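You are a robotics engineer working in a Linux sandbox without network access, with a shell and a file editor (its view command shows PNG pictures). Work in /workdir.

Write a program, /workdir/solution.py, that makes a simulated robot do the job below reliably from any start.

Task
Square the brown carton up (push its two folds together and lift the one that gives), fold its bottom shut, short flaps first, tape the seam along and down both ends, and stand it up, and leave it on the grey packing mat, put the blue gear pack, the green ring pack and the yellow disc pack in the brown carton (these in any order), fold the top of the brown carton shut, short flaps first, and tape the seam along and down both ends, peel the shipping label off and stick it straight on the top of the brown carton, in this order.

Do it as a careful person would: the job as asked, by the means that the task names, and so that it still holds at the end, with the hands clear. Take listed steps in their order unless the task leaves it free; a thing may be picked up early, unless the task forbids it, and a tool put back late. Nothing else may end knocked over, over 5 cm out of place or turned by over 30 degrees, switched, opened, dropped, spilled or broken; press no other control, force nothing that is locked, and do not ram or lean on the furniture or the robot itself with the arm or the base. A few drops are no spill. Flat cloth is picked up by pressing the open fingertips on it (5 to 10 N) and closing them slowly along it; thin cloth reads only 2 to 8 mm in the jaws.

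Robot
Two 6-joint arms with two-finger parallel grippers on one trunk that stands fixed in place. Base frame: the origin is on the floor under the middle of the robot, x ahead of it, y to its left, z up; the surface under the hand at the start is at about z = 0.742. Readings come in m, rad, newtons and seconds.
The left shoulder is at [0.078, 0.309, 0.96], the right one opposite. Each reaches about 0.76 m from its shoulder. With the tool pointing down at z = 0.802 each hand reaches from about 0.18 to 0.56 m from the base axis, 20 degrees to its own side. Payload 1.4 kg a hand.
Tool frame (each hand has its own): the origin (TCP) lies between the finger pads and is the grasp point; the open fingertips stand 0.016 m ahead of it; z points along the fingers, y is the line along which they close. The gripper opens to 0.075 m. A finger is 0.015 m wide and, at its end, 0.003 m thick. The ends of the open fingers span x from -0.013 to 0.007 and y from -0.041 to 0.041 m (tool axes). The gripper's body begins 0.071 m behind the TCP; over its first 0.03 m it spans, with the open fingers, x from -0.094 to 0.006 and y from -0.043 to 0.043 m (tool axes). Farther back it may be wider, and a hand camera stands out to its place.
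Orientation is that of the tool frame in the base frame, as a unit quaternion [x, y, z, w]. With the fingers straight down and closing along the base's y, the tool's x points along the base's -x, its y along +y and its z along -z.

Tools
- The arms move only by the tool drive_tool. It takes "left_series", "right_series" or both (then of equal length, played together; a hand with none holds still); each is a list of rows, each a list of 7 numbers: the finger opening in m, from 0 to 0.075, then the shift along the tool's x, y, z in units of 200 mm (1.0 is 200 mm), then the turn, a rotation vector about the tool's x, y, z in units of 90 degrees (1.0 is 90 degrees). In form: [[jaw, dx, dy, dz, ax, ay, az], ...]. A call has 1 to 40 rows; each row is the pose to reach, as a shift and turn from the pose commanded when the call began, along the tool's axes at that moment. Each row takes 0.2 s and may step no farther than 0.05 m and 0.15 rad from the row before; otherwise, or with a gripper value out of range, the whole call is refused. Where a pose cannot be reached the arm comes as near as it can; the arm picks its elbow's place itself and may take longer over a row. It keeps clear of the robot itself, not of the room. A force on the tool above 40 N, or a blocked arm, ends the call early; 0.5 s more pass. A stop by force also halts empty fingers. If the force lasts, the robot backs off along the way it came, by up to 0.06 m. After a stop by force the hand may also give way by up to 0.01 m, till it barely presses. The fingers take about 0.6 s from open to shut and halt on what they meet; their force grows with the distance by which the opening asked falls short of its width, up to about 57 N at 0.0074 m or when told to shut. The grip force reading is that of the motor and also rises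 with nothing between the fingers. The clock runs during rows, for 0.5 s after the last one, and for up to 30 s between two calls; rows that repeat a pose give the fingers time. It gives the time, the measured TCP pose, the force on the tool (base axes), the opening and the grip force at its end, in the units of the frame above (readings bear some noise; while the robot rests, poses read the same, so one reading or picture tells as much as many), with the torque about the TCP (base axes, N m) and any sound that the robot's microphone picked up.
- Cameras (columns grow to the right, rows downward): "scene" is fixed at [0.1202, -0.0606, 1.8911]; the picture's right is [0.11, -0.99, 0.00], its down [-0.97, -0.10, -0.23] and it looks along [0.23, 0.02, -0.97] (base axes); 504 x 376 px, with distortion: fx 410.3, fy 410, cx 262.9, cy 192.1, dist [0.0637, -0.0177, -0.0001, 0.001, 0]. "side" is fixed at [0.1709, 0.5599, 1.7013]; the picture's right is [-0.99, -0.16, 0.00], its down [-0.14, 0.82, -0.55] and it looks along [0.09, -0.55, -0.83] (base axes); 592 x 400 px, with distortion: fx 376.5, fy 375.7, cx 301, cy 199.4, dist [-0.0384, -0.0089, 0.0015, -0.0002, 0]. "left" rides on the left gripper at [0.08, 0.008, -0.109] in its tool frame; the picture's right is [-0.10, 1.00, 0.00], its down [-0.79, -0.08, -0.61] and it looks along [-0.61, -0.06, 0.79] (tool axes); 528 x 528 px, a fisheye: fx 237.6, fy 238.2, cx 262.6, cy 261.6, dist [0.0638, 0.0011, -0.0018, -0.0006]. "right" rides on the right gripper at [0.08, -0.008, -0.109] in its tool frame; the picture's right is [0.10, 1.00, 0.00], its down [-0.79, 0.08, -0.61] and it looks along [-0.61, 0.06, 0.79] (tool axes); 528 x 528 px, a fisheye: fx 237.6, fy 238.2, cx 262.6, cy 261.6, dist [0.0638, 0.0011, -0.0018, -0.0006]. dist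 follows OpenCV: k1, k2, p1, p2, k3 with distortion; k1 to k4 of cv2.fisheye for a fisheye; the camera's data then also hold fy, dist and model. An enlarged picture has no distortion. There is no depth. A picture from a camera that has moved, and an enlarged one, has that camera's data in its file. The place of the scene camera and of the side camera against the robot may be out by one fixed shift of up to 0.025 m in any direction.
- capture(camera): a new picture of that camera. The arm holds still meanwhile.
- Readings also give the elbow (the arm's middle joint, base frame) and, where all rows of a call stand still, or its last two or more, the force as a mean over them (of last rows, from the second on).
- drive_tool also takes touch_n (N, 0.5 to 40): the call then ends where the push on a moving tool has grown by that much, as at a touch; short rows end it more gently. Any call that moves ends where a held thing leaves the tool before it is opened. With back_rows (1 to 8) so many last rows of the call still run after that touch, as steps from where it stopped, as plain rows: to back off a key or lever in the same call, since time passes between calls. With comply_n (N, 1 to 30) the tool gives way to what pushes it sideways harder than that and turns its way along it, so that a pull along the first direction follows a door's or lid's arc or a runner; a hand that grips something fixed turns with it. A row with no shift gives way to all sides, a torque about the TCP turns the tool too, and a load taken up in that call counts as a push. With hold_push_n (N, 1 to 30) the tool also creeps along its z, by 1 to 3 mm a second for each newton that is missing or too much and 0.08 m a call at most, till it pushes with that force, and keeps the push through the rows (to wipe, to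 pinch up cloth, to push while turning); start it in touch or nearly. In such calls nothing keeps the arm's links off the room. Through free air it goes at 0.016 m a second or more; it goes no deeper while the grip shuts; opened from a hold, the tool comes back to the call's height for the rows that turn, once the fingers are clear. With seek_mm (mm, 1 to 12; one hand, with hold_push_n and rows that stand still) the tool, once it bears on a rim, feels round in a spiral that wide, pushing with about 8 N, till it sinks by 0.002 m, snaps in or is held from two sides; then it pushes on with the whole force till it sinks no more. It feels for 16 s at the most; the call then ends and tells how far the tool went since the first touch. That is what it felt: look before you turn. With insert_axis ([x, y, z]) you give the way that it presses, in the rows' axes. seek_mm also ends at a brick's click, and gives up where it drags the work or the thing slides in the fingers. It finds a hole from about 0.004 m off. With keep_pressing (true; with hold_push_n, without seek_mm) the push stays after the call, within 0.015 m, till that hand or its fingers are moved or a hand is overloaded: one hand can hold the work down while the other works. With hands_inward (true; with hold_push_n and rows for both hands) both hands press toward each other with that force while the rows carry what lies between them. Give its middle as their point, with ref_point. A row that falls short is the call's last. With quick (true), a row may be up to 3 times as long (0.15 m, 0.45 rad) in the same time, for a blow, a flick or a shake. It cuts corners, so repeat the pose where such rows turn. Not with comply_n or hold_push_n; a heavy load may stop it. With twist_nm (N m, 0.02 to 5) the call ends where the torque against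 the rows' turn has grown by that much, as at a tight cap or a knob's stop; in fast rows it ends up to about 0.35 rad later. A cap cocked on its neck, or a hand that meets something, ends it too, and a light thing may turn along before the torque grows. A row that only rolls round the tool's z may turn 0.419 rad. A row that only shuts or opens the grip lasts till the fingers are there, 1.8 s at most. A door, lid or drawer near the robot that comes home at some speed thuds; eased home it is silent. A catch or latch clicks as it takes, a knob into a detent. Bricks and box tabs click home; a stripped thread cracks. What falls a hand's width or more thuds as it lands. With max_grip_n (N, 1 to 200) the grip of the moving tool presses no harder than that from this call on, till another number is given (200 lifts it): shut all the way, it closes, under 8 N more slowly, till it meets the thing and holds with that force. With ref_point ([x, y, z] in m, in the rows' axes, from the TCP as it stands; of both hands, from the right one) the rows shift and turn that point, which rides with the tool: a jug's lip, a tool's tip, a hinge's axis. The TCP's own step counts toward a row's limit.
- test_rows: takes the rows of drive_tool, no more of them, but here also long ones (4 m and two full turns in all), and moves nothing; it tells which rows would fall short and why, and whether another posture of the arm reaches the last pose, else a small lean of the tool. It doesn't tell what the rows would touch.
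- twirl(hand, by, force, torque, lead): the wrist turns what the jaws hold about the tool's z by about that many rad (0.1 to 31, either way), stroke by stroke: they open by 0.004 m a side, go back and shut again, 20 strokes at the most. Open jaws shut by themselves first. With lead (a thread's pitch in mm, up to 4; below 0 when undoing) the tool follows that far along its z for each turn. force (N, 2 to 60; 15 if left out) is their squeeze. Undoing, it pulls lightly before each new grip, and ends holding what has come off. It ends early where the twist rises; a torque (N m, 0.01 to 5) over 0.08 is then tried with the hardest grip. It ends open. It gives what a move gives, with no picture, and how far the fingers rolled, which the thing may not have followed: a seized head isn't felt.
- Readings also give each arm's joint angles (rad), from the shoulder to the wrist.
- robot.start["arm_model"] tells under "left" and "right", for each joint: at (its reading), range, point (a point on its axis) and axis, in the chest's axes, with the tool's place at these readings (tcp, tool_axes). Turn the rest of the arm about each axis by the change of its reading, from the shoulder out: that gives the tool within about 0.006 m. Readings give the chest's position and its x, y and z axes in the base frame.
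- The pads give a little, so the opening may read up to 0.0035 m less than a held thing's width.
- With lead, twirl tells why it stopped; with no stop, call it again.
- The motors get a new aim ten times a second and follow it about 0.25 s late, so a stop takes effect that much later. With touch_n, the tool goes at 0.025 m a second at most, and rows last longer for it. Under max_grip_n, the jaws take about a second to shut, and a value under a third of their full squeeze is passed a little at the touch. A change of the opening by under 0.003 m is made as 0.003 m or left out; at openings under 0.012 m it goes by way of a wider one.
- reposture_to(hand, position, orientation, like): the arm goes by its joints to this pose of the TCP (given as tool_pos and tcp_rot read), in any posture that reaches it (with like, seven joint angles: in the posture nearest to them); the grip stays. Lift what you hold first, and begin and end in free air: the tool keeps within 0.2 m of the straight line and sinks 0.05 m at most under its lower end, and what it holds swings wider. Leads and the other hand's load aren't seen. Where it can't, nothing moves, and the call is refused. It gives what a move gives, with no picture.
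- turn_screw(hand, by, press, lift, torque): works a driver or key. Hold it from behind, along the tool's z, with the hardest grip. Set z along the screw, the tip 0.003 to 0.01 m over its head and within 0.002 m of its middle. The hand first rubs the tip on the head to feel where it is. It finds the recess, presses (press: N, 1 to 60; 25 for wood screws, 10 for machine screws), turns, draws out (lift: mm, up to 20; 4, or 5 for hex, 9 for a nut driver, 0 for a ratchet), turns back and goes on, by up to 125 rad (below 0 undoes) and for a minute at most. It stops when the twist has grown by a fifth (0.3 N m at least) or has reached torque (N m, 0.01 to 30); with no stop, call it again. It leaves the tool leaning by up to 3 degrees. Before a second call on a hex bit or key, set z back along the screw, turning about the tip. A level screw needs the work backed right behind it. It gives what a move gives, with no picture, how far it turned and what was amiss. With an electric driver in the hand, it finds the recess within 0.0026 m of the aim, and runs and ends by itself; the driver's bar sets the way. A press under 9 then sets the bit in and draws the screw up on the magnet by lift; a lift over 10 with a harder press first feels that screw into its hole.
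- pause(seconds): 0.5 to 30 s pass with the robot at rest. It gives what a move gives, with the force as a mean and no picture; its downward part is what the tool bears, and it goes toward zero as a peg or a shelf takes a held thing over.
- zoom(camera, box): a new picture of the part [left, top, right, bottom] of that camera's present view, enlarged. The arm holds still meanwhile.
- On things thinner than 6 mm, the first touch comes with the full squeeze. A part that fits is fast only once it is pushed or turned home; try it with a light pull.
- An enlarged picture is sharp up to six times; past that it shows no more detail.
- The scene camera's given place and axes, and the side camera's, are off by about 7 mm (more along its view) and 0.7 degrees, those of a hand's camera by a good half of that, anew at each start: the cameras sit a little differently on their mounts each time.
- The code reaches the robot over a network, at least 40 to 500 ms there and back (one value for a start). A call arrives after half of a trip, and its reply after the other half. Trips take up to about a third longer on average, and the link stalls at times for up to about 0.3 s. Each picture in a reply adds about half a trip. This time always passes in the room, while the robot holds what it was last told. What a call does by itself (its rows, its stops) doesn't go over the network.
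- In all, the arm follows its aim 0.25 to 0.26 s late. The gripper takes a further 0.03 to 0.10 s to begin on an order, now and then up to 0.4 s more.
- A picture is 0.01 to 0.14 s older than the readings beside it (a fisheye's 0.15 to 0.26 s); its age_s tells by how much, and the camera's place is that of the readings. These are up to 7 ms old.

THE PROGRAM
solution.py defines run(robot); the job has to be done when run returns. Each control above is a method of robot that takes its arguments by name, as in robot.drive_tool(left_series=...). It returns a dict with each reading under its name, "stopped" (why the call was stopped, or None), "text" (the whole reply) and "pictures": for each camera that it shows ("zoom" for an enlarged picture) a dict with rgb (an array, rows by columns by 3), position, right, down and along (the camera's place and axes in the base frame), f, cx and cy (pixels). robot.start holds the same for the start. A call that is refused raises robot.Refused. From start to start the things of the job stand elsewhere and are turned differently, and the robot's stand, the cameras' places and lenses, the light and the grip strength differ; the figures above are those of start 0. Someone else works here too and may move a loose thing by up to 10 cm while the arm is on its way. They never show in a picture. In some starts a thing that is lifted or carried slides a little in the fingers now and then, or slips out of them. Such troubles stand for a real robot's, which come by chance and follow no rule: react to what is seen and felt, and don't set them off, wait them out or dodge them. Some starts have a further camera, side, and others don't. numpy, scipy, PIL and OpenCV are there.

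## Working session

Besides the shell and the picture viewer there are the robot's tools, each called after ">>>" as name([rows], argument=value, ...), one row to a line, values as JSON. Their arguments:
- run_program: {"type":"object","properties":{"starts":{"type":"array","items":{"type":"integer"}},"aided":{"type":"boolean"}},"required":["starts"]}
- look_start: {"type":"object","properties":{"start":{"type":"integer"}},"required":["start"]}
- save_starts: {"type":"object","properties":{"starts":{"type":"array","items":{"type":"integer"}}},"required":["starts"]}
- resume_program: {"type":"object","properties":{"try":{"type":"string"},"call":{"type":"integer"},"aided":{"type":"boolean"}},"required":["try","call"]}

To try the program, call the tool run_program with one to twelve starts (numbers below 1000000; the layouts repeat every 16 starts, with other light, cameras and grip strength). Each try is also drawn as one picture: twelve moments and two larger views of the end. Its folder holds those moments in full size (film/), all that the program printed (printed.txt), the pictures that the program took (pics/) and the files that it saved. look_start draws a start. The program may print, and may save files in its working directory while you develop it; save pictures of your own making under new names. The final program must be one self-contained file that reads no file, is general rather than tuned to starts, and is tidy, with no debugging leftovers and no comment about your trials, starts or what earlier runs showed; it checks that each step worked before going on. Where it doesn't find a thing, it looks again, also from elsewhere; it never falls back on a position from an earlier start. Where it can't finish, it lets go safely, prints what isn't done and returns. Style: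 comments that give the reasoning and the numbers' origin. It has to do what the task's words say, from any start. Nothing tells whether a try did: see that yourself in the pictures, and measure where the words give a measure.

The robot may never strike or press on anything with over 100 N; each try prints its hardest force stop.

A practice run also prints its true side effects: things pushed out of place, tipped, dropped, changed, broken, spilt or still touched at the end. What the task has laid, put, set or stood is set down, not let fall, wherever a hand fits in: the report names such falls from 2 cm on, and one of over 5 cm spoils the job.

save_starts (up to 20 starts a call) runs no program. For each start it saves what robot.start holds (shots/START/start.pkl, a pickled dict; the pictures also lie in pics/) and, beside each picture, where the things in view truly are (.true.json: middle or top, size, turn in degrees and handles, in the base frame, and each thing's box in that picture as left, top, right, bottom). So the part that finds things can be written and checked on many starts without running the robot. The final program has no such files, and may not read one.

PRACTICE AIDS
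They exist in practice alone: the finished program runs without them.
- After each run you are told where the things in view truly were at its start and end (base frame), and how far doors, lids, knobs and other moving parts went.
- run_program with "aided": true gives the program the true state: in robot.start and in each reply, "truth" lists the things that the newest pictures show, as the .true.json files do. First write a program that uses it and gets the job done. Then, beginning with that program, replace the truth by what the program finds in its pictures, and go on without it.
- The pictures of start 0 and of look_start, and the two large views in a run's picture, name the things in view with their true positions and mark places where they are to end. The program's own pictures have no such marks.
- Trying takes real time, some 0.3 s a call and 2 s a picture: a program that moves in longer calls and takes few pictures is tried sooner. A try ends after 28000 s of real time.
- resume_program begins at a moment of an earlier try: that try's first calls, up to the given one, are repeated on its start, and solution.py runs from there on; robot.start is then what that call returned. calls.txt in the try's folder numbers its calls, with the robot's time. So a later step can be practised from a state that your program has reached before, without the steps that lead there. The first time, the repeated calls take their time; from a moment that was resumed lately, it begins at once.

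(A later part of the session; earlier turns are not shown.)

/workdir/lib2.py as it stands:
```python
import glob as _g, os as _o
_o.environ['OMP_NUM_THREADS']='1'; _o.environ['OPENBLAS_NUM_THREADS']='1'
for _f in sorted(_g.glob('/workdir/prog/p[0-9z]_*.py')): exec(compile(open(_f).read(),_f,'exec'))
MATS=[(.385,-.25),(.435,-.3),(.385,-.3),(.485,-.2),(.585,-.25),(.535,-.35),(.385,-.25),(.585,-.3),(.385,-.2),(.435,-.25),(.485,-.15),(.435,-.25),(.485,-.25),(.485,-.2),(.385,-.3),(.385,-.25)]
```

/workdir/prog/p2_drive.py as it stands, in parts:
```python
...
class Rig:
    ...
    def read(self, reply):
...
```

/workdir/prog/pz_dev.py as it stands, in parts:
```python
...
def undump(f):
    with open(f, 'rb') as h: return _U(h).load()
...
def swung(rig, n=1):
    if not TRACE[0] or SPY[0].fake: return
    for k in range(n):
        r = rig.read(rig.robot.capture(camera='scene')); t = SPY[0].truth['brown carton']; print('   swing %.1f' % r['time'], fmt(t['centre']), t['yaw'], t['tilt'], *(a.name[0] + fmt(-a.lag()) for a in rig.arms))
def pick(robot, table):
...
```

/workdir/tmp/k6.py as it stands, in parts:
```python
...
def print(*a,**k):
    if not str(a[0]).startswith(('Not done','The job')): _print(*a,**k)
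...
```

```bash
cd /workdir && cat prog/p4_things.py
```

```text
# ---------------------------------------------------------------------------------------------------------
# The things of the job, as sets of boxes that are fitted to the pictures
# ---------------------------------------------------------------------------------------------------------
def cast(eye, points, frames, halves):
    """Where the rays from the eye through the points enter each box: 1 is at the point, inf is a miss."""
    turned = np.swapaxes(axes(frames), -1, -2).astype(np.float32)
    start = turned @ (eye - place(frames))[..., None].astype(np.float32)
    pace = 1 / (turned @ (points - eye).T.astype(np.float32) + 1e-9)
    middle, reach = -start * pace, halves[:, :, None].astype(np.float32) * np.abs(pace)
    enter, leave = (middle - reach).max(-2), (middle + reach).min(-2)
    return np.where((enter < leave) & (enter > 0), enter, np.float32(np.inf))


def box_edges(halves, spacing):
    """Points along the edges of boxes: the box's number, the place, the direction, and both faces' normals."""
    rows = []
    for part, half in enumerate(halves):
        for k, i, j in itertools.product(range(3), (-1, 1), (-1, 1)):
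            along, one, two = np.roll(np.eye(3), -k, 0) * vec(1, i, j)[:, None]
            count = int(2 * half[k] / spacing)
            rows += [np.r_[part, (one + two + along * u) * half, along, one, two]
                     for u in (np.arange(count) + 0.5) / max(count, 1) * 2 - 1]
    rows = np.array(rows)
    return (rows[:, 0].astype(int), *np.split(rows[:, 1:], 4, 1))


class Thing:
    """A rigid thing. `parts` are its boxes: colour, pose in the thing's frame, half sizes. `unseen` are more
    boxes, which count only for keeping clear; `spheres` stand for it while it is carried."""

    def __init__(self, name, parts, rest_z, spacing=0.006, unseen=(), mass=0, spheres=None):
        self.name, self.rest_z, self.unseen, self.mass, self.spheres = name, rest_z, unseen, mass, spheres
        self.colours, self.local, self.halves = (np.array(column) for column in zip(*parts))
        self.edges = box_edges(self.halves, spacing)
        self.pose, self.form = None, np.zeros(0)        # `form` holds the angles of what can move in it
        self.share = 0                                  # of its outline that fitted at the last look

    def layout(self, form):
        return self.local

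    def frames(self, x):
        """The poses of its boxes, for a twist from where it is thought to be, followed by a form."""
        return nudged(self.pose, x[..., :6])[..., None, :, :] @ self.layout(x[..., 6:])

    def boxes(self):
        return list(zip(self.pose @ self.layout(self.form), self.halves)) + [
            (self.pose @ frame, half) for frame, half in self.unseen]

    def corners(self):
        signs = np.array(list(itertools.product((-1, 1), repeat=3)))
        return np.vstack([carry(frame, signs * half) for frame, half in self.boxes()])

    def outline(self, view, frames):
        """The visible edges beyond which the camera sees the room, another colour or something well behind."""
        part, local, along, one, two = self.edges
        eye, R = place(view.frame), axes(frames)[part]
        points, first, second = (np.einsum("nij,nj->ni", R, v) for v in (local, one, two))
        points += place(frames)[part]
        rim = ((eye - points) * first).sum(1) * ((eye - points) * second).sum(1) < 0
        part, local, along, one, two, points, first, second = (
            column[rim] for column in (*self.edges, points, first, second))
        inside, outside = (cast(eye, points + way * (first + second), frames, self.halves) for way in (-5e-4, 5e-4))
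        distance = norm(points - eye)
        alone = np.isinf(outside.min(0)) | (self.colours[outside.argmin(0)] != self.colours[part])
        keep = ((1 - inside.min(0)) * distance < 0.004) & (alone | ((outside.min(0) - 1) * distance > 0.015))
        colours, alone = self.colours[part[keep]], alone[keep]

        def accept(log_inside, log_outside):
            good = np.zeros(log_inside.shape[:-1], bool)
            for colour in set(colours):
                mine = colours == colour
                good[mine] = view.coloured(log_inside[mine], colour, pale=True) & ~(
                    alone[mine, None] & view.coloured(log_outside[mine], colour))
            return good

        return part[keep], local[keep], along[keep], (one + two)[keep], accept

    def likeness(self, views, spread, rng):
        """A score for guesses: the rays through the thing that show its colour, less those that don't."""
        corners = self.corners()
        points = rng.uniform(corners.min(0) - spread - 0.015, corners.max(0) + spread + 0.015, (300, 3))
        shown = [np.array([view.shows(points, colour) for colour in self.colours]) for view in views]
        rays = np.arange(len(points))
        most = max(sum((s[0] > 0).sum() for s in shown), 20)

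        def score(guesses):
            total = 0
            for view, colours in zip(views, shown):
                depth = cast(place(view.frame), points, self.frames(guesses), self.halves)
                total = total + (colours[depth.argmin(-2), rays] * np.isfinite(depth.min(-2))).sum(-1)
            return total / most

        return lambda guesses: np.concatenate([score(g) for g in np.array_split(guesses, len(guesses) // 100 + 1)])

    def fit(self, views, sd, counts=(), reaches=(6, 4, 3, 2), pivot=None):
        """Corrects pose and form, which may be off by about `sd` (a twist about its origin or a `pivot`, then the
        form's angles). With `counts` a rough search by its colour comes first."""
        x = mean = np.r_[np.zeros(6), self.form]
        modes = np.diag(sd)
        modes[3:6, :3] = 0 if pivot is None else np.cross(modes[3:6, 3:6], place(self.pose) - pivot)
        cov, rng = modes.T @ modes, np.random.default_rng(0)
        if counts:
            x = search(self.likeness(views, 1.5 * sd[:3], rng), mean, cov, counts, rng)
        x, _, self.share = refine(views, self.frames, self.outline, x, mean, cov, reaches)
        self.pose, self.form = nudged(self.pose, x[:6]), x[6:]
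        return self.share

    def merit(self, views):
        """How well the last fit explains the pictures; a true one gives 0.7 or more as a rule."""
        return self.share

    def spots(self, views, mat):
        """The places on the table where most pictures show its colour, at about the height of its middle; the
        likeliest first."""
        points = carry(mat, np.moveaxis(np.mgrid[-0.2:0.3:0.008, -0.56:0.6:0.008, 0:1], 0, -1)[:, :, 0])
        points[..., 2] = self.rest_z
        votes = np.array([view.shows(points, self.colours[0]) for view in views])
        agreed = np.where(votes > 0, votes, 1.5 * votes).sum(0) / (np.abs(votes).sum(0) + 1 + len(views) / 8)
        size = max(np.sort(self.halves[0])[1] / 0.008, 2)
        agreed = ndimage.gaussian_filter(np.maximum(agreed, 0), 0.7 * size)
        peaks = (agreed == ndimage.maximum_filter(agreed, int(3 * size))) & (agreed > max(0.05, agreed.max() / 4))
        return points[peaks][np.argsort(-agreed[peaks])[:3]]


def on_table(shift, yaw):
    """The doubt of a pose on the table; its height and tilt are known but for errors of the cameras."""
    return np.r_[shift, shift, 0.0015, np.radians([0.5, 0.5, yaw])]


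def nearest_views(views, point, count):
    return sorted((view for view in views if view.sees(point)), key=lambda v: norm(place(v.frame) - point))[:count]


# Sizes of the packs, the gun and the feeder were measured in pictures.
PACK_SIZES = {"blue": vec(0.092, 0.048, 0.028), "green": vec(0.094, 0.048, 0.03), "yellow": vec(0.05, 0.05, 0.028)}
PACK_MASSES = {"blue": 0.35, "green": 0.3, "yellow": 0.2}       # weighed in the hand, like the gun
# The gun's frame: x from the handle to the head, y away from the roller's side, z along the roll's axis.
ROLL, ROLLER, HANDLE = vec(0.0368, 0.009, 0.001), vec(0.1415, -0.0505, 0), vec(-0.087, -0.018, 0)
# The feeder's frame: the label sticks out toward -y.
LABEL_HALF, LABEL_PLACE = vec(0.036, 0.023, 0.0003), vec(0, -0.06, 0.038)


def new_pack(colour):
    size = PACK_SIZES[colour]
    end = (size[0] - size[1]) / 2 * X
    return Thing(colour + " pack", [(colour, np.eye(4), size / 2)], TABLE_Z + size[2] / 2, 0.004,
                 mass=PACK_MASSES[colour], spheres=beads(-end, end, 3, 0.028))


def new_gun():
    roll = [("orange", pose(ROLL, turn(Z, angle)), vec(0.053, 0.0106, 0.024)) for angle in np.arange(8) * 22.5]
    spheres = np.vstack([np.c_[ROLL + turn(Z, np.arange(6) * 60) @ X * 0.028, np.full(6, 0.029)],
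                         beads(HANDLE - X * 0.055, HANDLE + X * 0.055, 5, 0.017),
                         *(beads(ROLLER + Z * z, vec(0.1, -0.025, z), 3, 0.015) for z in (-0.016, 0.016))])
    return Thing("gun", roll + [("red", pose(HANDLE), vec(0.064, 0.0095, 0.0155))], TABLE_Z + 0.029,
                 unseen=[(pose((0.12, -0.04, 0)), vec(0.033, 0.023, 0.029))], mass=0.38, spheres=spheres)


def new_feeder():
    parts = [("dark", np.eye(4), vec(0.06, 0.059, 0.0375)), ("white", pose(LABEL_PLACE), LABEL_HALF)]
    return Thing("feeder", parts, TABLE_Z + 0.0375, 0.004)


# The carton, measured in pictures: length and width between its creases, thickness, and the flaps' length.
# The long flaps' creases lie 4 mm farther out than those of the short ones.
LENGTH, WIDTH, THICK, FLAP = 0.22, 0.15, 0.0035, 0.075
LONG_CREASE, SHORT_CREASE = 0.0505, 0.0466
FRICTION = 0.5      # of card on the mat, or under a pack
FORM = "shear", "front", "right", "back", "left"


class Carton(Thing):
    """Its frame has x along its length and z toward the end that is being worked on. That end points up when
    the carton stands, and toward the flat pose's -y when it lies. The form holds the angle between its walls
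    (90 when square), then the fold of the four flaps of that end and of the far end (0 open, 90 shut), in the
    order front (-y), right (+x), back, left."""

    def __init__(self):
        lengths, creases = (LENGTH, WIDTH) * 2, (LONG_CREASE, SHORT_CREASE) * 2
        walls = [vec(length, THICK, 2 * crease) / 2 for length, crease in zip(lengths, creases)]
        flaps = [vec(length - 0.007, THICK, FLAP) / 2 for length in lengths]
        super().__init__("carton", [("card", np.eye(4), half) for half in walls + flaps + flaps], MAT_Z, 0.008)
        self.form, self.standing = np.r_[2.0, np.zeros(8)], False

    def layout(self, form):
        shear, none = form[..., 0], 0 * form[..., 0]
        side = np.stack([cosd(shear), sind(shear), none], -1) * WIDTH / 2
        # A lying carton rests on its front wall, so its middle sinks as it shears.
        middle = np.stack([none, (sind(shear) - 1) * WIDTH / 2 * (not self.standing), none], -1)
        walls = np.stack([pose(middle + offset, turn(Z, angle)) for offset, angle in (
            (-side, none), (X * LENGTH / 2, shear), (side, none + 180), (-X * LENGTH / 2, shear + 180))], -3)
        walls = walls @ pose(-Y * THICK / 2)
        creases = np.outer((LONG_CREASE, SHORT_CREASE) * 2, Z)
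        near = walls @ pose(creases, turn(X, -form[..., 1:5])) @ pose(Z * FLAP / 2)
        far = walls @ pose(-creases, turn(X, form[..., 5:9])) @ pose(-Z * FLAP / 2)
        return np.concatenate([walls, near, far], -3)

    def posed(self, pose=None, **angles):
        """A copy that stands otherwise; `angles` may name shear, front, right, back and left."""
        other = copy.copy(self)
        other.pose = self.pose if pose is None else pose
        other.form = np.array([angles.get(name, now) for name, now in itertools.zip_longest(FORM, self.form)])
        return other

    def crease(self, flap):
        """The frame of a flap's crease, by name: x along it, y into the carton, z along the open flap."""
        side = FORM.index(flap) - 1
        return self.pose @ self.layout(self.form)[side] @ pose(Z * self.halves[side, 2])

    def angle(self, name):
        return self.form[FORM.index(name)]

    def scan(self, views, flap):
        """Tries every angle of a flap and keeps the one at which most edges show where they should."""
        def support(angle):
            frames = self.pose @ self.layout(self.posed(**{flap: angle}).form)
            return sum((found[0] == part).sum() - 0.5 * (sought == part).sum() for found, sought in (
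                match(view, self.outline, frames, 2) for view in views))

        part, angles = 3 + FORM.index(flap), np.arange(-20, 170 if flap in ("left", "right") else 96, 2.5)
        supports = ndimage.gaussian_filter1d([support(angle) for angle in angles], 0.5)
        supports += 2 * np.exp(-((angles - self.angle(flap)) / 5) ** 2)     # a hidden flap stays as it is thought to be
        note('   scan', flap, fmt(supports - np.median(supports), 1), level=4)  #dev
        self.form = self.posed(**{flap: angles[supports.argmax()]}).form

    def tape_shows(self, views):
        """Whether the tape's colour shows along the middle of the standing carton's top, if any picture tells."""
        line = carry(self.foot, np.c_[np.linspace(-0.09, 0.09, 10), np.zeros(10), np.full(10, self.corners()[:, 2].max() - MAT_Z)])
        return sum(view.shows(line, "orange").sum() for view in views) > 0

    def merit(self, views):
        """Wrong states share many edges with the true one, so its silhouette has to fit, too. Only the tape tells
        which end of a half-shut carton is up."""
        corners = self.corners()
        points = np.random.default_rng(0).uniform(corners.min(0) - (0.04, 0.04, 0), corners.max(0) + 0.04, (2000, 3))
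        frames, both, either = self.pose @ self.layout(self.form), 0, 1
        for view in views:
            hit = np.isfinite(cast(place(view.frame), points, frames, self.halves).min(0))
            shown = np.where(hit, np.maximum(*(view.shows(points, colour) for colour in ("card", "orange"))), view.shows(points, "card"))
            both, either = both + (hit & (shown > 0)).sum(), either + (hit & (shown < 0) | (shown > 0)).sum()
        upside_down = self.standing and self.form[1] < 20 and self.tape_shows(views)
        return self.share - 2 * max(0.9 - both / either, 0) - 0.3 * upside_down

    def half_turned(self):
        """The same carton, with front and back, and right and left, named the other way round."""
        other = self.posed(self.pose @ pose(0 * Z, turn(Z, 180)))
        other.form = self.form[[0, 3, 4, 1, 2, 7, 8, 5, 6]]
        return other

    def turned_over(self):
        """The same carton, worked on at its other end. It has yet to be laid somewhere."""
        other = copy.copy(self)
        other.form = np.r_[180 - self.form[0], self.form[[7, 6, 5, 8, 3, 2, 1, 4]]]
        return other

    def tumbled(self):
        """How the half-shut carton may come to rest near its place: on either end, or on a long wall."""
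        shut_up, open_up = (self.turned_over(), self) if self.form[5] > 45 else (self, self.turned_over())
        states = [copy.copy(state) for state in (shut_up, open_up, open_up, open_up)]
        for state, yaw, standing in zip(states, (0, 0, 0, 180), (True, True, False, False)):
            state.lay(*place(self.pose)[:2], wrap(self.yaw + 90, 180) - 90 + yaw, standing)
        return states

    def lay(self, x, y, yaw, standing):
        """Thinks of it as resting on the mat there."""
        self.standing = standing
        height = LONG_CREASE + (THICK / 2 if self.form[5] > 45 else FLAP) if standing else WIDTH / 2 + THICK
        self.pose = flat_pose(x, y, yaw, MAT_Z + height) @ pose(0 * Z, turn(X, 0 if standing else 90))

    @property
    def yaw(self):
        return heading(self.pose[:3, 0])

    @property
    def foot(self):
        """The flat pose on the mat under its middle."""
        return flat_pose(*place(self.pose)[:2], self.yaw, MAT_Z)


def find_anywhere(thing, views, mat, good=0.55):
    """Finds a thing that rests on the table, wherever and however it is turned. Its colour tells about where
    it is; the likeliest turns are then fitted one by one, till the share `good` of its outline fits."""
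    rng, fits, form = np.random.default_rng(0), [(0, thing.pose, thing.form)], thing.form
    # The carton's ends look much alike, so once it is known it isn't thought to have swapped them.
    yaw, span = (thing.yaw, math.pi) if isinstance(thing, Carton) and thing.pose is not None else (0, 2 * math.pi)
    for point in thing.spots(views, mat):
        near = nearest_views(views, point, 4)
        if not near or fits[-1][0] > good:
            continue
        thing.pose, thing.form = pose(point), form
        if isinstance(thing, Carton):
            thing.lay(*point[:2], yaw, thing.standing)
        size, start = np.ptp(thing.corners(), axis=0).max(), thing.pose
        guesses = np.tile(np.r_[np.zeros(6), form], (8, 120, 1))
        guesses[..., 5] = (np.arange(-4, 4)[:, None] + rng.random((8, 120))) * span / 8
        guesses[..., :3] = rng.normal(0, 0.008 + 0.1 * size, (8, 120, 3)) * (1, 1, 0) - spin(
            Z, guesses[..., 5]) @ (place(thing.local[0]) * (1, 1, 0))
        scores = thing.likeness(near, size * vec(0.3, 0.3, 0), rng)(np.vstack(guesses)).reshape(8, -1)
        for sector in np.argsort(-scores.max(1)):
            thing.pose, thing.form = nudged(start, guesses[sector, scores[sector].argmax(), :6]), form
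            thing.fit(near, np.r_[on_table(0.015, 12), np.full(len(form), 0.5)], (300, 120, 120))
            fits.append((thing.share, thing.pose, thing.form))
            if thing.share > good:
                break
    thing.share, thing.pose, thing.form = max(fits, key=lambda fit: fit[0])
    return thing.share


def face_flat_right(carton, views):
    """A flat carton's outline is the same after a half turn, but the dark slots between its upper flaps lie off
    its middle, toward the left fold."""
    darkness = []
    for way in (1, -1):
        lines = np.array([[(way * (WIDTH - LENGTH) / 2 + x, side * y, 0.011) for x in np.arange(-6, 7) * 0.002]
                          for side in (-1, 1) for y in np.arange(0.06, 0.12, 0.01)])
        points = carry(carton.foot, lines)
        dips = [(np.median(log, -1) - log.min(-1))[view.sees(points).all(-1)]
                for view in views for log in [view.sample(view.log[..., 1], view.project(points))]]
        darkness.append(np.concatenate(dips + [[0]]).mean())
    note('   slots', fmt(darkness, 1, 2), level=2)  #dev
    if darkness[1] > darkness[0]:
        carton.lay(*place(carton.pose)[:2], carton.yaw + 180, False)
        carton.fit(views, np.r_[on_table(0.004, 2), np.full(9, 0.5)])


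def look_from(rig, arm, points, distance=(0.22, 0.42), elevation=(35, 80), avoid=(), facing=0 * Z):
    """Takes the hand by a short way to where its camera shows the points and much of the mat's outline, and
    takes a picture. It keeps away from the places of the views `avoid`, and toward the side `facing`."""
    for farther in (0, 0.08, 0.2):
        tools, share = viewpoints(rig, arm, points, np.add(distance, farther), np.subtract(elevation, (50 * farther, 0)))
        if len(tools) > 3:
            break
    else:
        raise Mishap(f"the {arm.name} camera finds no place to look from")
    way = norm((arm.joints(tools)[0] - arm.joints(arm.aim)[0]) * (1, 1, 1, 0.6, 0.6, 0.4))
    merit = 4 * share + in_sight(arm, tools, carry(rig.mat, MAT_POINTS[::6])) - 0.5 * way
    eyes = carry(tools, camera_place(arm.name))
    merit += 5 * unit(eyes - points.mean(0)) @ facing
    for view in avoid:
        merit -= np.exp(-(norm(eyes - place(view.frame)) / 0.15) ** 2)
    rig.travel(arm, tools[merit.argmax()])
    arm.idle = True
    return take_view(rig, arm)


def see(rig, thing, arms, shift=0.008, yaw=4, form=(), scan=(), others=()):
    """Looks at a thing with the cameras of these arms and corrects its pose, which may be off by about so much
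    (m, degrees), and its form. The flaps named in `scan` may have any angle, and `others` are further states in
    which it may be. If none of them fits there, they are sought farther off, at last all over the table."""
    size, guesses, seen = np.ptp(thing.corners(), axis=0).max(), [thing, *others], []
    for attempt in range(3):
        for arm in arms:
            seen.append(look_from(rig, arm, guesses[0].corners(), (0.12 + 0.35 * size, 0.22 + 0.7 * size), avoid=seen))
        views, fits = seen[-len(arms):], []
        for effort in range(3):
            for trial in map(copy.copy, guesses):
                if effort == 2:
                    find_anywhere(trial, views, rig.mat)
                sd = np.r_[on_table(shift + 0.035 * (effort == 1), yaw + 10 * (effort == 1)), form]
                trial.fit(views, sd, (1000, 400, 400, 400) * (effort == 1), (10, 7, 5, 3, 2))
                flaps = FORM[1:] if scan and effort else scan
                for flap in flaps:
                    trial.scan(views, flap)
                if flaps:
                    trial.fit(views, np.r_[on_table(0.003, 2), np.full(9, 2)], reaches=(3, 2))
                fits.append((trial.merit(views), trial))
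            merit, best = max(fits, key=lambda fit: fit[0])
            note('   fits', fmt([f for f, _ in fits], 1, 2), level=2 - (effort > 0))  #dev
            if merit > 0.66 - 0.04 * effort - 0.06 * attempt:
                report(rig, best, views, (thing.pose, thing.form))  #dev
                vars(thing).update(vars(best))
                return views
        for arm in rig.arms:
            around = carry(rig.mat, MAT_POINTS[::4] - 0.25 * MIRROR[arm.name] * Y)
            seen.append(look_from(rig, arm, around, (0.3, 0.55), avoid=seen))
        guesses = sorted(map(copy.copy, guesses), key=lambda guess: -find_anywhere(guess, seen, rig.mat))
    raise Mishap(f"the {thing.name} is not to be seen")


def confirm(rig, arm, thing):
    """A last look from where the hand waits, since someone may have moved the thing meanwhile. Gives the small
    correction by which the hand's way has to be moved."""
    view, before = take_view(rig, arm), (thing.pose, thing.form)
    thing.fit([view], np.r_[on_table(0.004, 2), np.full(len(thing.form), 1)], reaches=(12, 8, 5, 3))
    report(rig, thing, [view], before)  #dev
    if thing.share < 0.25 or norm(place(thing.pose) - place(before[0])) > 0.012:
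        thing.pose, thing.form = before
        raise Mishap(f"the {thing.name} is no longer where it was")
    return thing.pose @ inverse(before[0])


# ---------------------------------------------------------------------------------------------------------
# Picking up and setting down
# ---------------------------------------------------------------------------------------------------------
def hovering(T, height=0.06):
    return shifted(T, height * Z)


def pick_up(rig, arm, thing, grip, opening, width, squeeze=200):
    """Takes a thing at the tool pose `grip`, where it is `width` thick, and lifts it a little."""
    arm.point = TIP
    rig.travel(arm, hovering(grip), opening)
    grip = confirm(rig, arm, thing) @ grip
    rig.settle(arm, hovering(grip, 0.035), 0.002)
    rig.settle(arm, grip, 0.002, step=0.012)
    rig.set_jaw(arm, 0, max_grip_n=squeeze)
    if abs(arm.gap - width) > 0.006:
        rig.set_jaw(arm, opening)
        rig.move({arm: hovering(grip)})
        raise Mishap(f"the {thing.name} wasn't caught")
    rig.things.remove(thing)
    arm.held, arm.load, arm.source = thing, inverse(arm.pose) @ thing.pose, (thing.pose, opening)
    rig.move({arm: hovering(grip, 0.04)}, step=0.012, rest=1)
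    see_held(rig, arm)


def see_held(rig, arm):
    """Corrects how the load sits in the hand: it sinks round the fingers' pads and may slide between them."""
    thing, view = arm.held, take_view(rig, arm)
    view.frame, thing.pose = view.mount, arm.load
    before = arm.load, thing.form  #dev
    thing.fit([view], np.r_[0.004, 0.002, 0.002, np.radians([0.5, 4, 1])], reaches=(24, 16, 10, 6, 4, 3), pivot=0 * Z)
    report(rig, thing, [view], before)  #dev
    if thing.share > 0.3:
        arm.load = thing.pose
    thing.pose = arm.pose @ arm.load


def set_down(rig, arm, goal, opening, above=0):
    """Lowers the load from just over its goal till it rests there (or is so much above), and draws the hand up."""
    thing, arm.point = arm.held, place(arm.load)
    T = hovering(goal, above) @ inverse(arm.load)
    rig.settle(arm, hovering(T, 0.012), 0.002, step=0.012)
    rig.move({arm: shifted(arm.aim, -0.013 * Z)}, step=0.004)
    arm.held = None
    rig.things.append(thing)
    rig.move({arm: arm.aim}, least=2, rest=1)
    thing.pose = flat_pose(*place(arm.pose @ arm.load)[:2], heading((arm.pose @ arm.load)[:3, 0]), place(goal)[2])
    rig.set_jaw(arm, opening)
    rig.move({arm: hovering(arm.aim)}, step=0.015)
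    arm.idle = True


def put_back(rig, arm):
    rig.travel(arm, hovering(arm.source[0]) @ inverse(arm.load))
    see_held(rig, arm)
    set_down(rig, arm, *arm.source)
```

```bash
cd /workdir && sed -n 1,175p prog/p3_vision.py; cat cal/replay.py tmp/d6.py
```

```text
# ---------------------------------------------------------------------------------------------------------
# Pictures, and fitting shapes to them
# ---------------------------------------------------------------------------------------------------------
# Colours are told by the logarithms of red / green and green / blue, less those of the white table. These
# keep their values through shadow, exposure and colour cast. The third range is the logarithm of the brightness
# against the picture's light parts. All were measured in hand pictures.
COLOURS = {"card": ((0.11, 0.34), (0.17, 0.56), (-2.4, 9)),
           "blue": ((-0.9, -0.17), (-0.9, -0.15), (-2.4, 9)),
           "green": ((-1.0, -0.2), (0.05, 0.7), (-2.4, 9)),
           "yellow": ((-0.12, 0.3), (0.62, 2.0), (-2.4, 9)),
           "orange": ((0.32, 0.75), (0.55, 1.4), (-2.4, 9)),
           "red": ((0.55, 1.8), (-0.15, 0.5), (-2.4, 9)),
           "dark": ((-0.2, 0.1), (-0.25, 0.15), (-9, -0.72)),
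           "white": ((-0.15, 0.15), (-0.2, 0.2), (-0.5, 9))}
MAT_TINT = vec(-0.04, -0.05)


class View:
    """A picture of a hand's fisheye camera, and where that camera truly stood."""

    def __init__(self, picture, frame):
        self.lens, self.frame = picture, frame
        self.rgb = cv2.GaussianBlur(picture["rgb"].astype(np.float32), (0, 0), 0.6)
        self.log = np.log(cv2.GaussianBlur(self.rgb, (0, 0), 0.7) + 2)
        self.white, self.masks = np.zeros(2), {}
        rows, columns = np.indices(self.rgb.shape[:2])
        self.shown = (np.hypot(columns - picture["cx"], rows - picture["cy"]) < 1.16 * picture["f"]).astype(np.uint8)
        self.light = np.percentile(self.log[self.shown > 0, 1], 92)

    def project(self, points):
        p = (points - place(self.frame)) @ axes(self.frame)
        off_axis = norm(p[..., :2]) + 1e-12
        angle = np.minimum(np.arctan2(off_axis, p[..., 2]), 1.7)
        radius = angle * np.polyval([*self.lens["dist"][::-1], 1], angle ** 2)
        focal = vec(self.lens["f"], self.lens["fy"])
        return p[..., :2] * (radius / off_axis)[..., None] * focal + (self.lens["cx"], self.lens["cy"])

    @staticmethod
    def sample(image, pixels):
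        """The image's values at any array of pixels; zero outside."""
        flat = pixels.reshape(-1, 2).astype(np.float32)
        grid = np.resize(flat, (len(flat) // 1024 + 1, 1024, 2))
        values = cv2.remap(image, grid, None, cv2.INTER_LINEAR)
        return values.reshape(-1, *image.shape[2:])[:len(flat)].reshape(pixels.shape[:-1] + image.shape[2:])

    def sees(self, points):
        return self.sample(self.shown, self.project(points)) > 0

    def hide(self, spheres):
        """Blanks an arm: its spheres, and the hulls of both fingers and of the gripper's body."""
        distance = norm(spheres[:, :3] - place(self.frame))
        pixels = self.project(spheres[:, :3]).astype(np.int32)
        for first, last in ((0, 28), (28, 56), (56, 71)):
            hull = cv2.convexHull(pixels[first:last])
            if self.lens["f"] * 1.6 > np.ptp(hull, axis=0).max() or distance[first:last].max() < 0.25:
                cv2.fillConvexPoly(self.shown, hull, 0)
        for pixel, radius, away in zip(pixels, spheres[:, 3] + 0.004, distance):
            if away > 0.09:     # nearer ones are the camera and its stalk
                cv2.circle(self.shown, pixel.tolist(), int(self.lens["f"] * radius / away) + 2, 0, -1)

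    def hide_box(self, frame, half):
        """Blanks a box, patch by patch of its top and its +x side, since straight lines are bent in the picture."""
        rim = np.array([(x, 0, 1) for x in np.linspace(-1, 1, 8)] + [(1, 0, -1)])
        pixels = self.project(carry(frame, half * (rim + np.linspace(-Y, Y, 20)[:, None])))
        for i, j in np.ndindex(19, 8):
            patch = pixels[i:i + 2, j:j + 2].reshape(4, 2)
            if norm(patch - (self.lens["cx"], self.lens["cy"])).min() < 1.3 * self.lens["f"]:
                cv2.fillConvexPoly(self.shown, cv2.convexHull(patch.astype(np.int32)), 0)

    def tint(self, log):
        return -np.diff(log, axis=-1) - self.white

    def coloured(self, log, colour, pale=False):
        """Which pixels have the colour. With `pale`, a strong colour may be washed out by its gloss."""
        low, high = np.transpose(COLOURS[colour])
        if pale and colour not in ("card", "dark", "white"):
            low[:2], high[:2] = np.minimum(low, 0.4 * low)[:2], np.maximum(high, 0.4 * high)[:2]
        values = np.concatenate([self.tint(log), log.max(-1, keepdims=True) - self.light], -1)
        # An overexposed channel is in truth brighter than it reads, so a ratio may be larger, too.
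        glare = np.concatenate([log[..., :2] > math.log(246), log[..., :1] > 9], -1) * np.maximum(low, 0) * 0.6
        return ((values > low - glare) & (values < high)).all(-1)

    def shows(self, points, colour):
        """+1 where a point's pixel has the colour, -1 where it hasn't, 0 where the picture can't tell."""
        if colour not in self.masks:
            mask = self.coloured(self.log, colour).astype(np.uint8) * self.shown
            if colour in ("blue", "green", "yellow"):       # the packs' white labels count as part of them
                mask = cv2.morphologyEx(mask, cv2.MORPH_CLOSE, np.ones((3, 3)))
                for contour in cv2.findContours(mask, cv2.RETR_EXTERNAL, cv2.CHAIN_APPROX_SIMPLE)[0]:
                    cv2.fillConvexPoly(mask, cv2.convexHull(contour), 1)
            self.masks[colour] = (2 * mask.astype(np.float32) - 1) * self.shown
        return self.sample(self.masks[colour], self.project(points))

    def edges(self, points, along, outward, reach, accept):
        """Searches across the image of each edge point, `reach` pixels either way, for the nearest strong step
        whose colours inside and outside pass `accept`. Gives pixels, normals, and which were found."""
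        pixels = self.project(points)
        tangent = unit(self.project(points + 0.001 * along) - pixels)
        normal = tangent[:, ::-1] * (-1, 1)
        normal *= np.sign(((self.project(points + 0.001 * outward) - pixels) * normal).sum(1))[:, None]
        offsets = np.arange(-reach - 3, reach + 3.1, 0.5)
        line = pixels[:, None] + offsets[:, None] * normal[:, None]
        rgb = sum(self.sample(self.rgb, line + k * tangent[:, None]) for k in (-1.5, 0, 1.5)) / 3
        log, shown = np.log(rgb + 2), self.sample(self.shown, line) > 0
        size = norm(rgb[:, 4:] - rgb[:, :-4])[:, 3:-3]
        before, here, after = size[:, :-2], size[:, 1:-1], size[:, 2:]
        contrast = here / (norm(rgb[:, 6:-6]) + 20)
        good = (here > before) & (here >= after) & (contrast > 0.04) & shown[:, :-12] & shown[:, 12:]
        good &= accept(log[:, 1:-11], log[:, 11:-1])
        score = good * np.minimum(contrast, 0.15) * np.exp(-(offsets[6:-6] / reach) ** 2)
        pick = np.arange(len(points)), score.argmax(1)
        peak = (before[pick] - after[pick]) / (before[pick] - 2 * here[pick] + after[pick] - 1e-6)
        found = offsets[6:-6][pick[1]] + 0.25 * np.clip(peak, -1, 1)
        return pixels + found[:, None] * normal, normal, good[pick]


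def search(score, mean, cov, counts, rng):
    """Cross-entropy search: draws guesses, keeps the best tenth and draws again round those."""
    best, spread = np.array([mean], float), cov
    for count in counts:
        guesses = best[rng.integers(0, len(best), count)] + rng.multivariate_normal(0 * mean, spread, count)
        guesses = np.vstack([best, guesses])
        doubt = ((guesses - mean) @ np.linalg.inv(cov) * (guesses - mean)).sum(1)
        best = guesses[np.argsort(0.002 * doubt - score(guesses))[:max(count // 25, 4)]]
        spread = 0.25 * spread + 0.3 * np.cov(best.T).reshape(cov.shape) * (len(best) > len(mean))
    return best[0]


def match(view, outline, frames, reach):
    """The edges found near an outline (part, place in it, pixel, normal), and the parts of all that were sought."""
    part, local, along, outward, accept = outline(view, frames)
    points = np.einsum("nij,nj->ni", axes(frames)[part], local) + place(frames)[part]
    along, outward = (np.einsum("nij,nj->ni", axes(frames)[part], d) for d in (along, outward))
    pixels, normal, found = view.edges(points, along, outward, reach, accept)
    return (part[found], local[found], pixels[found], normal[found]), part[view.sees(points)]


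def refine(views, frames, outline, x, mean, cov, reaches):
    """Fits the parameters x of a shape to edges, with shrinking reach (pixels). frames(x) gives the poses of its
    parts; outline(view, frames) its edge points in that view: part, place, direction and outward normal in the
    part's frame, and the test of their colours. Gives x, its covariance, and the share of points that fit."""
    prior = np.linalg.inv(cov)
    for reach in reaches:
        matches, expected = zip(*(match(view, outline, frames(x), reach) for view in views))

        def misses(guess):
            T = frames(guess)
            return np.concatenate([
                ((view.project(np.einsum("nij,nj->ni", axes(T)[part], local) + place(T)[part]) - pixels)
                 * normal).sum(1) for view, (part, local, pixels, normal) in zip(views, matches)])

        J, miss, scale = slope(misses, x), misses(x), max(0.25 * reach, 0.6)
        step = np.zeros(len(x))
        for _ in range(5):
            # Neighbouring points err alike, so each counts as if it were some times less sure.
            weight = 1 / (1 + ((miss + J @ step) / scale) ** 2) ** 2 / (1.5 * scale) ** 2
            information = J.T @ (J * weight[:, None]) + prior
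            step = -np.linalg.solve(information, J.T @ (weight * miss) + prior @ (x - mean))
        x = x + step
    return x, np.linalg.inv(information), (np.abs(misses(x)) < 1.2).sum() / max(sum(map(len, expected)), 30)


def polygon(corners, spacing, closed=True):
    """Points along a line of corners, with its direction there."""
    corners = np.array(corners, float)
    points, along = [], []
    for a, b in zip(corners, np.roll(corners, -1, 0)[:len(corners) - (not closed)]):
        count = max(int(norm(b - a) / spacing), 2)
        points += list(np.linspace(a, b, count + 2)[1:-1])
        along += [unit(b - a)] * count
    return np.array(points), np.array(along)


# ---------------------------------------------------------------------------------------------------------
# Calibration by the mat's outline and by the fingers' own outline
exec(open('/workdir/lib2.py').read())
import sys,time
class Fake:
    class Refused(Exception): pass
    def __init__(s): s.start=dict(left_tool_pos=[.27,.45,.97],right_tool_pos=[.22,-.52,.97],**{h+k:v for h in('left','right') for k,v in(('_tcp_rot',[0,1,0,0]),('_finger_gap',.075),('_ft_force',[0,0,0]))}); s.r0=dict(s.start)
    def set(s,e):
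        h=e['h']; s.r=dict(s.r0,pictures={h:e['pic']}); s.r[h+'_tool_pos']=place(e['T']); s.r[h+'_tcp_rot']=Rotation.from_matrix(axes(e['T'])).as_quat(); s.r[h+'_finger_gap']=e['gap']
    def capture(s,camera): return s.r
def overlay(v,pts=(),sc=.6):
    o=np.ascontiguousarray(v.lens['rgb'][...,::-1]).copy(); o[v.shown==0]=o[v.shown==0]//2+np.uint8([60,0,60])
    for P,c in pts:
        for p in v.project(P): cv2.circle(o,(int(round(p[0])),int(round(p[1]))),1,c,-1)
    return cv2.resize(o,None,fx=sc,fy=sc,interpolation=cv2.INTER_AREA)
def sheet(ims,cols,f='/workdir/tmp/a.png'):
    ims=ims+[0*ims[0]]*(-len(ims)%cols); cv2.imwrite(f,np.vstack([np.hstack(ims[i:i+cols]) for i in range(0,len(ims),cols)]))
def load_run(f):
    d=pickle.load(open(f,'rb')); vs=[unpack_view(v) for v in d['views']]
    W=d['mat']@pose(-vec(*d['truth']['grey packing mat']['top']))   # truth -> model world
    return vs,d['truth'],W,d['mat']
RUNS=sorted(glob.glob('/workdir/runs/06[01]_start*/views.pkl'))
def tpose(t,W,k='centre'): return W@pose(vec(*t[k]),turn(Z,t['yaw']))
def crop(v,c,size,pts=(),px=360):
    """pinhole-like enlargement round the point c"""
    d=unit(c-place(v.frame)); r=unit(np.cross(d,Z)+1e-6); dn=np.cross(d,r); g=(np.arange(px)/px-.5)*size
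    P=c+g[None,:,None]*r+g[:,None,None]*dn; uv=v.project(P).astype(np.float32)
    o=cv2.remap(np.ascontiguousarray(v.lens['rgb'][...,::-1]),uv,None,cv2.INTER_CUBIC); m=v.sample(v.shown,uv)==0; o[m]=o[m]//2+np.uint8([40,0,40])
    e=place(v.frame); D=norm(c-e)
    for Q,col in pts:
        if len(Q)==0: continue
        w=Q-e; w=w*(D/(w@d))[:,None]
        for a,b in zip((w@r/size+.5)*px,(w@dn/size+.5)*px):
            if abs(a)<5000 and abs(b)<5000: cv2.circle(o,(int(round(a)),int(round(b))),1,col,-1)
    return o
def best_views(vs,c,n): return sorted([v for v in vs if v.sees(c[None])[0]],key=lambda v:norm(place(v.frame)-c))[:n]
def outl(t,v):
    F=t.frames(np.r_[np.zeros(6),t.form]); part,local,*_=t.outline(v,F); return np.einsum("nij,nj->ni",axes(F)[part],local)+place(F)[part]
exec(open('/workdir/cal/replay.py').read())
import re
SPY[0]=None
def prof(v,c,side):
    g=np.mgrid[0.01:0.071:0.01,-0.064:0.065:0.004]
    P=carry(c.pose,np.stack([0*g[0]+side*(LENGTH/2+THICK),g[1],LONG_CREASE-g[0]],-1))
    n=side*c.pose[:3,0]; cosv=unit(place(v.frame)-P.mean((0,1)))@n
    if cosv<.2 or v.sees(P).mean()<.8: return
    log=v.sample(v.log,v.project(P)); t=v.tint(log); y=np.abs(g[1][0])
    d=np.median(t[:,y<.014],1)-np.median(t[:,y>.038],1); b=np.median(log[:,y<.014,1],1)-np.median(log[:,y>.038,1],1)
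    return '%s cos%.1f d%.2f '%('rl'[side<0],cosv,norm(place(v.frame)-P.mean((0,1))))+fmt(d.sum(-1),100)+fmt(b,100)
def top(v,c):
    g=np.mgrid[-0.1:0.101:0.025,-0.064:0.065:0.004]
    P=carry(c.pose,np.stack([g[0],g[1],0*g[0]+LONG_CREASE+THICK/2],-1)); t=v.tint(v.sample(v.log,v.project(P))); y=np.abs(g[1][0])
    return fmt((np.median(t[:,y<.014],1)-np.median(t[:,y>.038],1)).sum(-1),100)
for s in (17,20,21,22,34,39):
    for f in sorted(glob.glob('/workdir/runs/102_start%d/look_*.pkl'%s),key=lambda f:int(f.split('_')[-1][:-4])):
        d=undump(f); c=d['thing']
        if c.name!='carton' or not c.standing or min(c.form[1],c.form[3])<25: continue
        o=[p for v in map(unpack_view,d['views']) for side in (1,-1) for p in [prof(v,c,side)] if p]
        if o or c.form[1]>70: print(s,f.split('_')[-1][:-4],'%.0f'%c.form[1],*o, top(unpack_view(d['views'][0]),c) if c.form[1]>70 else '')
```

```bash
cd /workdir && sed -i "s/r = rig.read(rig.robot.capture(camera='scene')); t = SPY\[0\].truth\['brown carton'\]; print('   swing %.1f' % r\['time'\],/rig.read(rig.robot.capture(camera='scene')); t = SPY[0].truth['brown carton']; print('   swing', SPY[0].n,/" prog/pz_dev.py && grep -n "swing" prog/pz_dev.py | cut -c1-200; grep -A1 "saw.*carton" runs/104_start31/log.txt | cut -c1-200 | head -40; grep -n "fits" runs/104_start31/log.txt runs/104_start46/log.txt | cut -c1-160 | head -20
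```

```text
121:        rig.read(rig.robot.capture(camera='scene')); t = SPY[0].truth['brown carton']; print('   swing', SPY[0].n, fmt(t['centre']), t['yaw'], t['tilt'], *(a.name[0] + fmt(-a.lag()) for a in rig.a
  saw 29 carton 0.84 [385 -256 821] yaw -116.9 [2 -0 -0 -0 -1 0 0 -0 -0] moved [0 0 0] [0.0 0.0 0.0]
      err [0.2 0.7 0.0] 0.3 bbf=0 fbf=0 lbf=0 rbf=-0 btf=0 ftf=0 ltf=0 rtf=-0 bw=178 lw=2 rw=2
--
  saw 47 carton 0.71 [427 -232 820] yaw -98.6 [2 -0 -0 -1 -1 0 0 0 -0] moved [4 -2 -1] [-0.2 0.1 -2.6]
      err [-4.0 -0.8 -1.1] -0.4 bbf=0 fbf=0 lbf=0 rbf=-0 btf=0 ftf=0 ltf=0 rtf=-0 bw=178 lw=2 rw=2
--
  saw 76 carton 0.65 [442 -170 824] yaw -98.8 [83 -0 -1 -1 -1 0 0 -1 1] moved [5 -4 4] [-0.0 -0.6 -0.2]
      err [-4.6 -7.3 3.3] -1.5 bbf=-0 fbf=-0 lbf=1 rbf=-1 btf=-1 ftf=0 ltf=3 rtf=-0 bw=97 lw=83 rw=83
--
  saw 90 carton 0.73 [425 -164 868] yaw -83.0 [83 5 -1 -1 -0 0 0 -1 3] moved [-15 1 0] [0.2 0.3 2.5]
      err [0.4 -1.5 0.1] -0.7 bbf=-0 fbf=0 lbf=1 rbf=-1 btf=1 ftf=-0 ltf=3 rtf=-0 bw=97 lw=83 rw=83
--
  saw 112 carton 0.79 [424 -153 870] yaw -82.0 [91 -0 0 2 1 1 -1 -1 5] moved [-0 2 2] [0.1 0.3 1.0]
      err [0.0 -1.3 2.8] 0.3 bbf=-0 fbf=2 lbf=1 rbf=-0 btf=1 ftf=-0 ltf=3 rtf=-0 bw=89 lw=91 rw=91
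--
  saw 168 carton 0.78 [442 -148 868] yaw -73.7 [87 -1 150 -1 119 1 -2 -2 2] moved [18 6 -3] [-0.4 -0.0 8.3]
      err [0.6 -1.2 0.3] -0.4 bbf=-1 fbf=1 lbf=119 rbf=-0 btf=1 ftf=1 ltf=3 rtf=-0 bw=93 lw=87 rw=87
--
  saw 189 carton 0.73 [449 -156 869] yaw -84.4 [88 -1 150 -2 118 1 -0 -2 2] moved [9 9 1] [0.4 -0.6 1.1]
      err [0.8 -1.2 0.9] -0.2 bbf=-1 fbf=-0 lbf=102 rbf=-0 btf=1 ftf=1 ltf=3 rtf=0 bw=93 lw=87 rw=87
--
  saw 201 carton 0.76 [450 -158 869] yaw -84.7 [88 -2 -1 -1 102 1 -2 1 1] moved [1 -1 0] [-0.0 0.5 -0.3]
      err [1.5 -3.0 1.9] -0.5 bbf=-1 fbf=-0 lbf=102 rbf=-0 btf=1 ftf=1 ltf=3 rtf=0 bw=93 lw=87 rw=87
--
  saw 215 carton 0.69 [455 -154 868] yaw -85.1 [89 -0 -1 42 106 4 -2 0 -3] moved [5 3 -1] [0.5 -0.2 -0.3]
      err [-1.7 -2.9 0.7] 0.2 bbf=40 fbf=-0 lbf=101 rbf=-0 btf=1 ftf=1 ltf=3 rtf=0 bw=93 lw=87 rw=87
--
  saw 229 carton 0.78 [458 -153 870] yaw -84.2 [88 39 -2 41 106 2 -2 -0 2] moved [4 1 1] [-0.7 0.0 0.9]
      err [0.0 -1.6 2.2] 0.1 bbf=40 fbf=40 lbf=101 rbf=-0 btf=1 ftf=2 ltf=3 rtf=0 bw=92 lw=88 rw=88
--
  saw 284 carton 0.83 [454 -144 869] yaw -87.0 [88 88 1 88 106 0 -1 -0 2] moved [-5 10 -1] [-0.1 0.0 -2.8]
      err [0.1 -0.1 1.4] 0.3 bbf=91 fbf=91 lbf=101 rbf=1 btf=1 ftf=0 ltf=3 rtf=0 bw=92 lw=88 rw=88
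--
  saw 341 carton 0.77 [453 -146 869] yaw -86.8 [88 88 1 87 106 -1 -1 -0 3] moved [-0 -2 0] [0.1 -0.3 0.2]
      err [-0.1 0.1 1.0] 0.4 bbf=91 fbf=91 lbf=102 rbf=1 btf=1 ftf=-0 ltf=3 rtf=0 bw=92 lw=88 rw=88
--
  saw 396 carton 0.87 [453 -147 870] yaw -87.3 [89 88 1 90 106 -0 -0 1 3] moved [-0 -1 1] [0.0 -0.0 -0.5]
      err [-1.5 -1.1 2.1] -0.1 bbf=91 fbf=91 lbf=102 rbf=1 btf=1 ftf=-1 ltf=3 rtf=0 bw=92 lw=88 rw=88
--
  saw 433 carton 0.82 [454 -146 869] yaw -86.8 [89 91 0 88 106 -1 -0 1 3] moved [1 0 -1] [0.1 -0.1 0.6]
runs/104_start31/log.txt:17:   fits [0.56 -0.62 0.49 -0.37]
runs/104_start31/log.txt:18:   fits [0.56 -0.62 0.49 -0.37 0.56 -0.41]
runs/104_start31/log.txt:19:   fits [0.54 -0.38 0.55 -0.12]
runs/104_start31/log.txt:20:   fits [0.54 -0.38 0.55 -0.12 0.65 -0.41]
runs/104_start31/log.txt:49:   fits [0.47 0.78]
runs/104_start31/log.txt:55:   fits [0.52 0.51]
runs/104_start31/log.txt:56:   fits [0.52 0.51 0.52]
runs/104_start31/log.txt:62:   fits [0.60 0.76]
runs/104_start31/log.txt:161:   fits [0.06 0.11]
runs/104_start31/log.txt:162:   fits [0.06 0.11 0.37]
runs/104_start31/log.txt:163:   fits [0.08 0.31]
runs/104_start31/log.txt:164:   fits [0.08 0.31 0.58]
runs/104_start31/log.txt:168:   fits [0.00 0.00]
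runs/104_start31/log.txt:169:   fits [0.00 0.00 0.50]
runs/104_start31/log.txt:170:   fits [0.00 0.00]
runs/104_start31/log.txt:171:   fits [0.00 0.00 0.00]
runs/104_start31/log.txt:172:   fits [0.04 0.05]
runs/104_start31/log.txt:173:   fits [0.04 0.05 0.04]
runs/104_start31/log.txt:175:   fits [0.00 0.00]
runs/104_start31/log.txt:176:   fits [0.00 0.00 0.27]
```

```bash
cd /workdir && ls runs | grep -E "^10[0-4]" | tr '\n' ' '; ls runs/10[2-4]_*/look_*.pkl | wc -l; python3 - <<'E'
exec(open('/workdir/cal/replay.py').read())
d=undump('/workdir/runs/104_start16/look_167.pkl')
for k,t in d['truth'].items():
    if k.startswith('brown'): print(k,{a:b for a,b in t.items() if a not in('name','box')})
E
```

```text
100_start20 101_start20 102_start16 102_start17 102_start20 102_start21 102_start22 102_start34 102_start39 102_start40 102_start43 102_start46 103_start0 103_start46 104_start16 104_start20 104_start21 104_start22 104_start25 104_start31 104_start33 104_start34 104_start39 104_start40 104_start43 104_start46 781
brown carton {'centre': [0.382, -0.191, 0.868], 'size': [0.22, 0.101, 0.004], 'yaw': -69.0, 'tilt': 90, 'foot_top_z': [0.818, 0.919]}
brown carton inside {'top': [0.453, -0.164, 0.913], 'size': [0.208, 0.138], 'yaw': -69.0}
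brown carton left wall {'centre': [0.415, -0.061, 0.868], 'moves': 'turns', 'axis': [0.0, 0.0, 1.0], 'pivot': [0.486, -0.038, 0.868], 'now': 88.4, 'shut_open': [90.0, 0.0]}
brown carton front bottom flap {'centre': [0.382, -0.191, 0.957], 'handles': [[0.369, -0.158, 0.987]], 'moves': 'turns', 'axis': [-0.35, 0.94, 0.0], 'pivot': [0.382, -0.191, 0.919], 'now': -0.1, 'shut_open': [90.0, 0.0]}
brown carton left bottom flap {'centre': [0.427, -0.097, 0.909], 'handles': [[0.459, -0.116, 0.904]], 'moves': 'turns', 'axis': [0.94, 0.33, 0.0], 'pivot': [0.415, -0.061, 0.915], 'now': 99.3, 'shut_open': [90.0, 0.0]}
brown carton back wall {'centre': [0.527, -0.14, 0.868], 'moves': 'turns', 'axis': [0.0, 0.0, 1.0], 'pivot': [0.564, -0.244, 0.868], 'now': 91.6, 'shut_open': [90.0, 0.0]}
brown carton front top flap {'centre': [0.382, -0.191, 0.78], 'handles': [[0.383, -0.191, 0.75]], 'moves': 'turns', 'axis': [0.35, -0.94, 0.0], 'pivot': [0.382, -0.191, 0.818], 'now': 1.1, 'shut_open': [90.0, 0.0]}
brown carton left top flap {'centre': [0.415, -0.062, 0.784], 'handles': [[0.415, -0.062, 0.754]], 'moves': 'turns', 'axis': [-0.94, -0.33, 0.0], 'pivot': [0.415, -0.061, 0.822], 'now': 1.2, 'shut_open': [90.0, 0.0]}
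brown carton back bottom flap {'centre': [0.526, -0.141, 0.957], 'handles': [[0.538, -0.174, 0.987]], 'moves': 'turns', 'axis': [0.35, -0.94, 0.0], 'pivot': [0.527, -0.14, 0.919], 'now': 0.8, 'shut_open': [90.0, 0.0]}
brown carton back top flap {'centre': [0.527, -0.14, 0.78], 'handles': [[0.527, -0.14, 0.75]], 'moves': 'turns', 'axis': [-0.35, 0.94, 0.0], 'pivot': [0.527, -0.14, 0.818], 'now': 0.0, 'shut_open': [90.0, 0.0]}
brown carton right wall {'centre': [0.494, -0.27, 0.868], 'moves': 'turns', 'axis': [0.0, 0.0, 1.0], 'pivot': [0.422, -0.293, 0.868], 'now': 88.4, 'shut_open': [90.0, 0.0]}
brown carton right bottom flap {'centre': [0.493, -0.269, 0.953], 'handles': [[0.47, -0.277, 0.983]], 'moves': 'turns', 'axis': [-0.94, -0.33, 0.0], 'pivot': [0.494, -0.27, 0.915], 'now': 1.4, 'shut_open': [90.0, 0.0]}
brown carton right top flap {'centre': [0.453, -0.283, 0.784], 'handles': [[0.453, -0.283, 0.754]], 'moves': 'turns', 'axis': [1.0, 0.1, 0.0], 'pivot': [0.453, -0.283, 0.822], 'now': -0.0, 'shut_open': [90.0, 0.0]}
```

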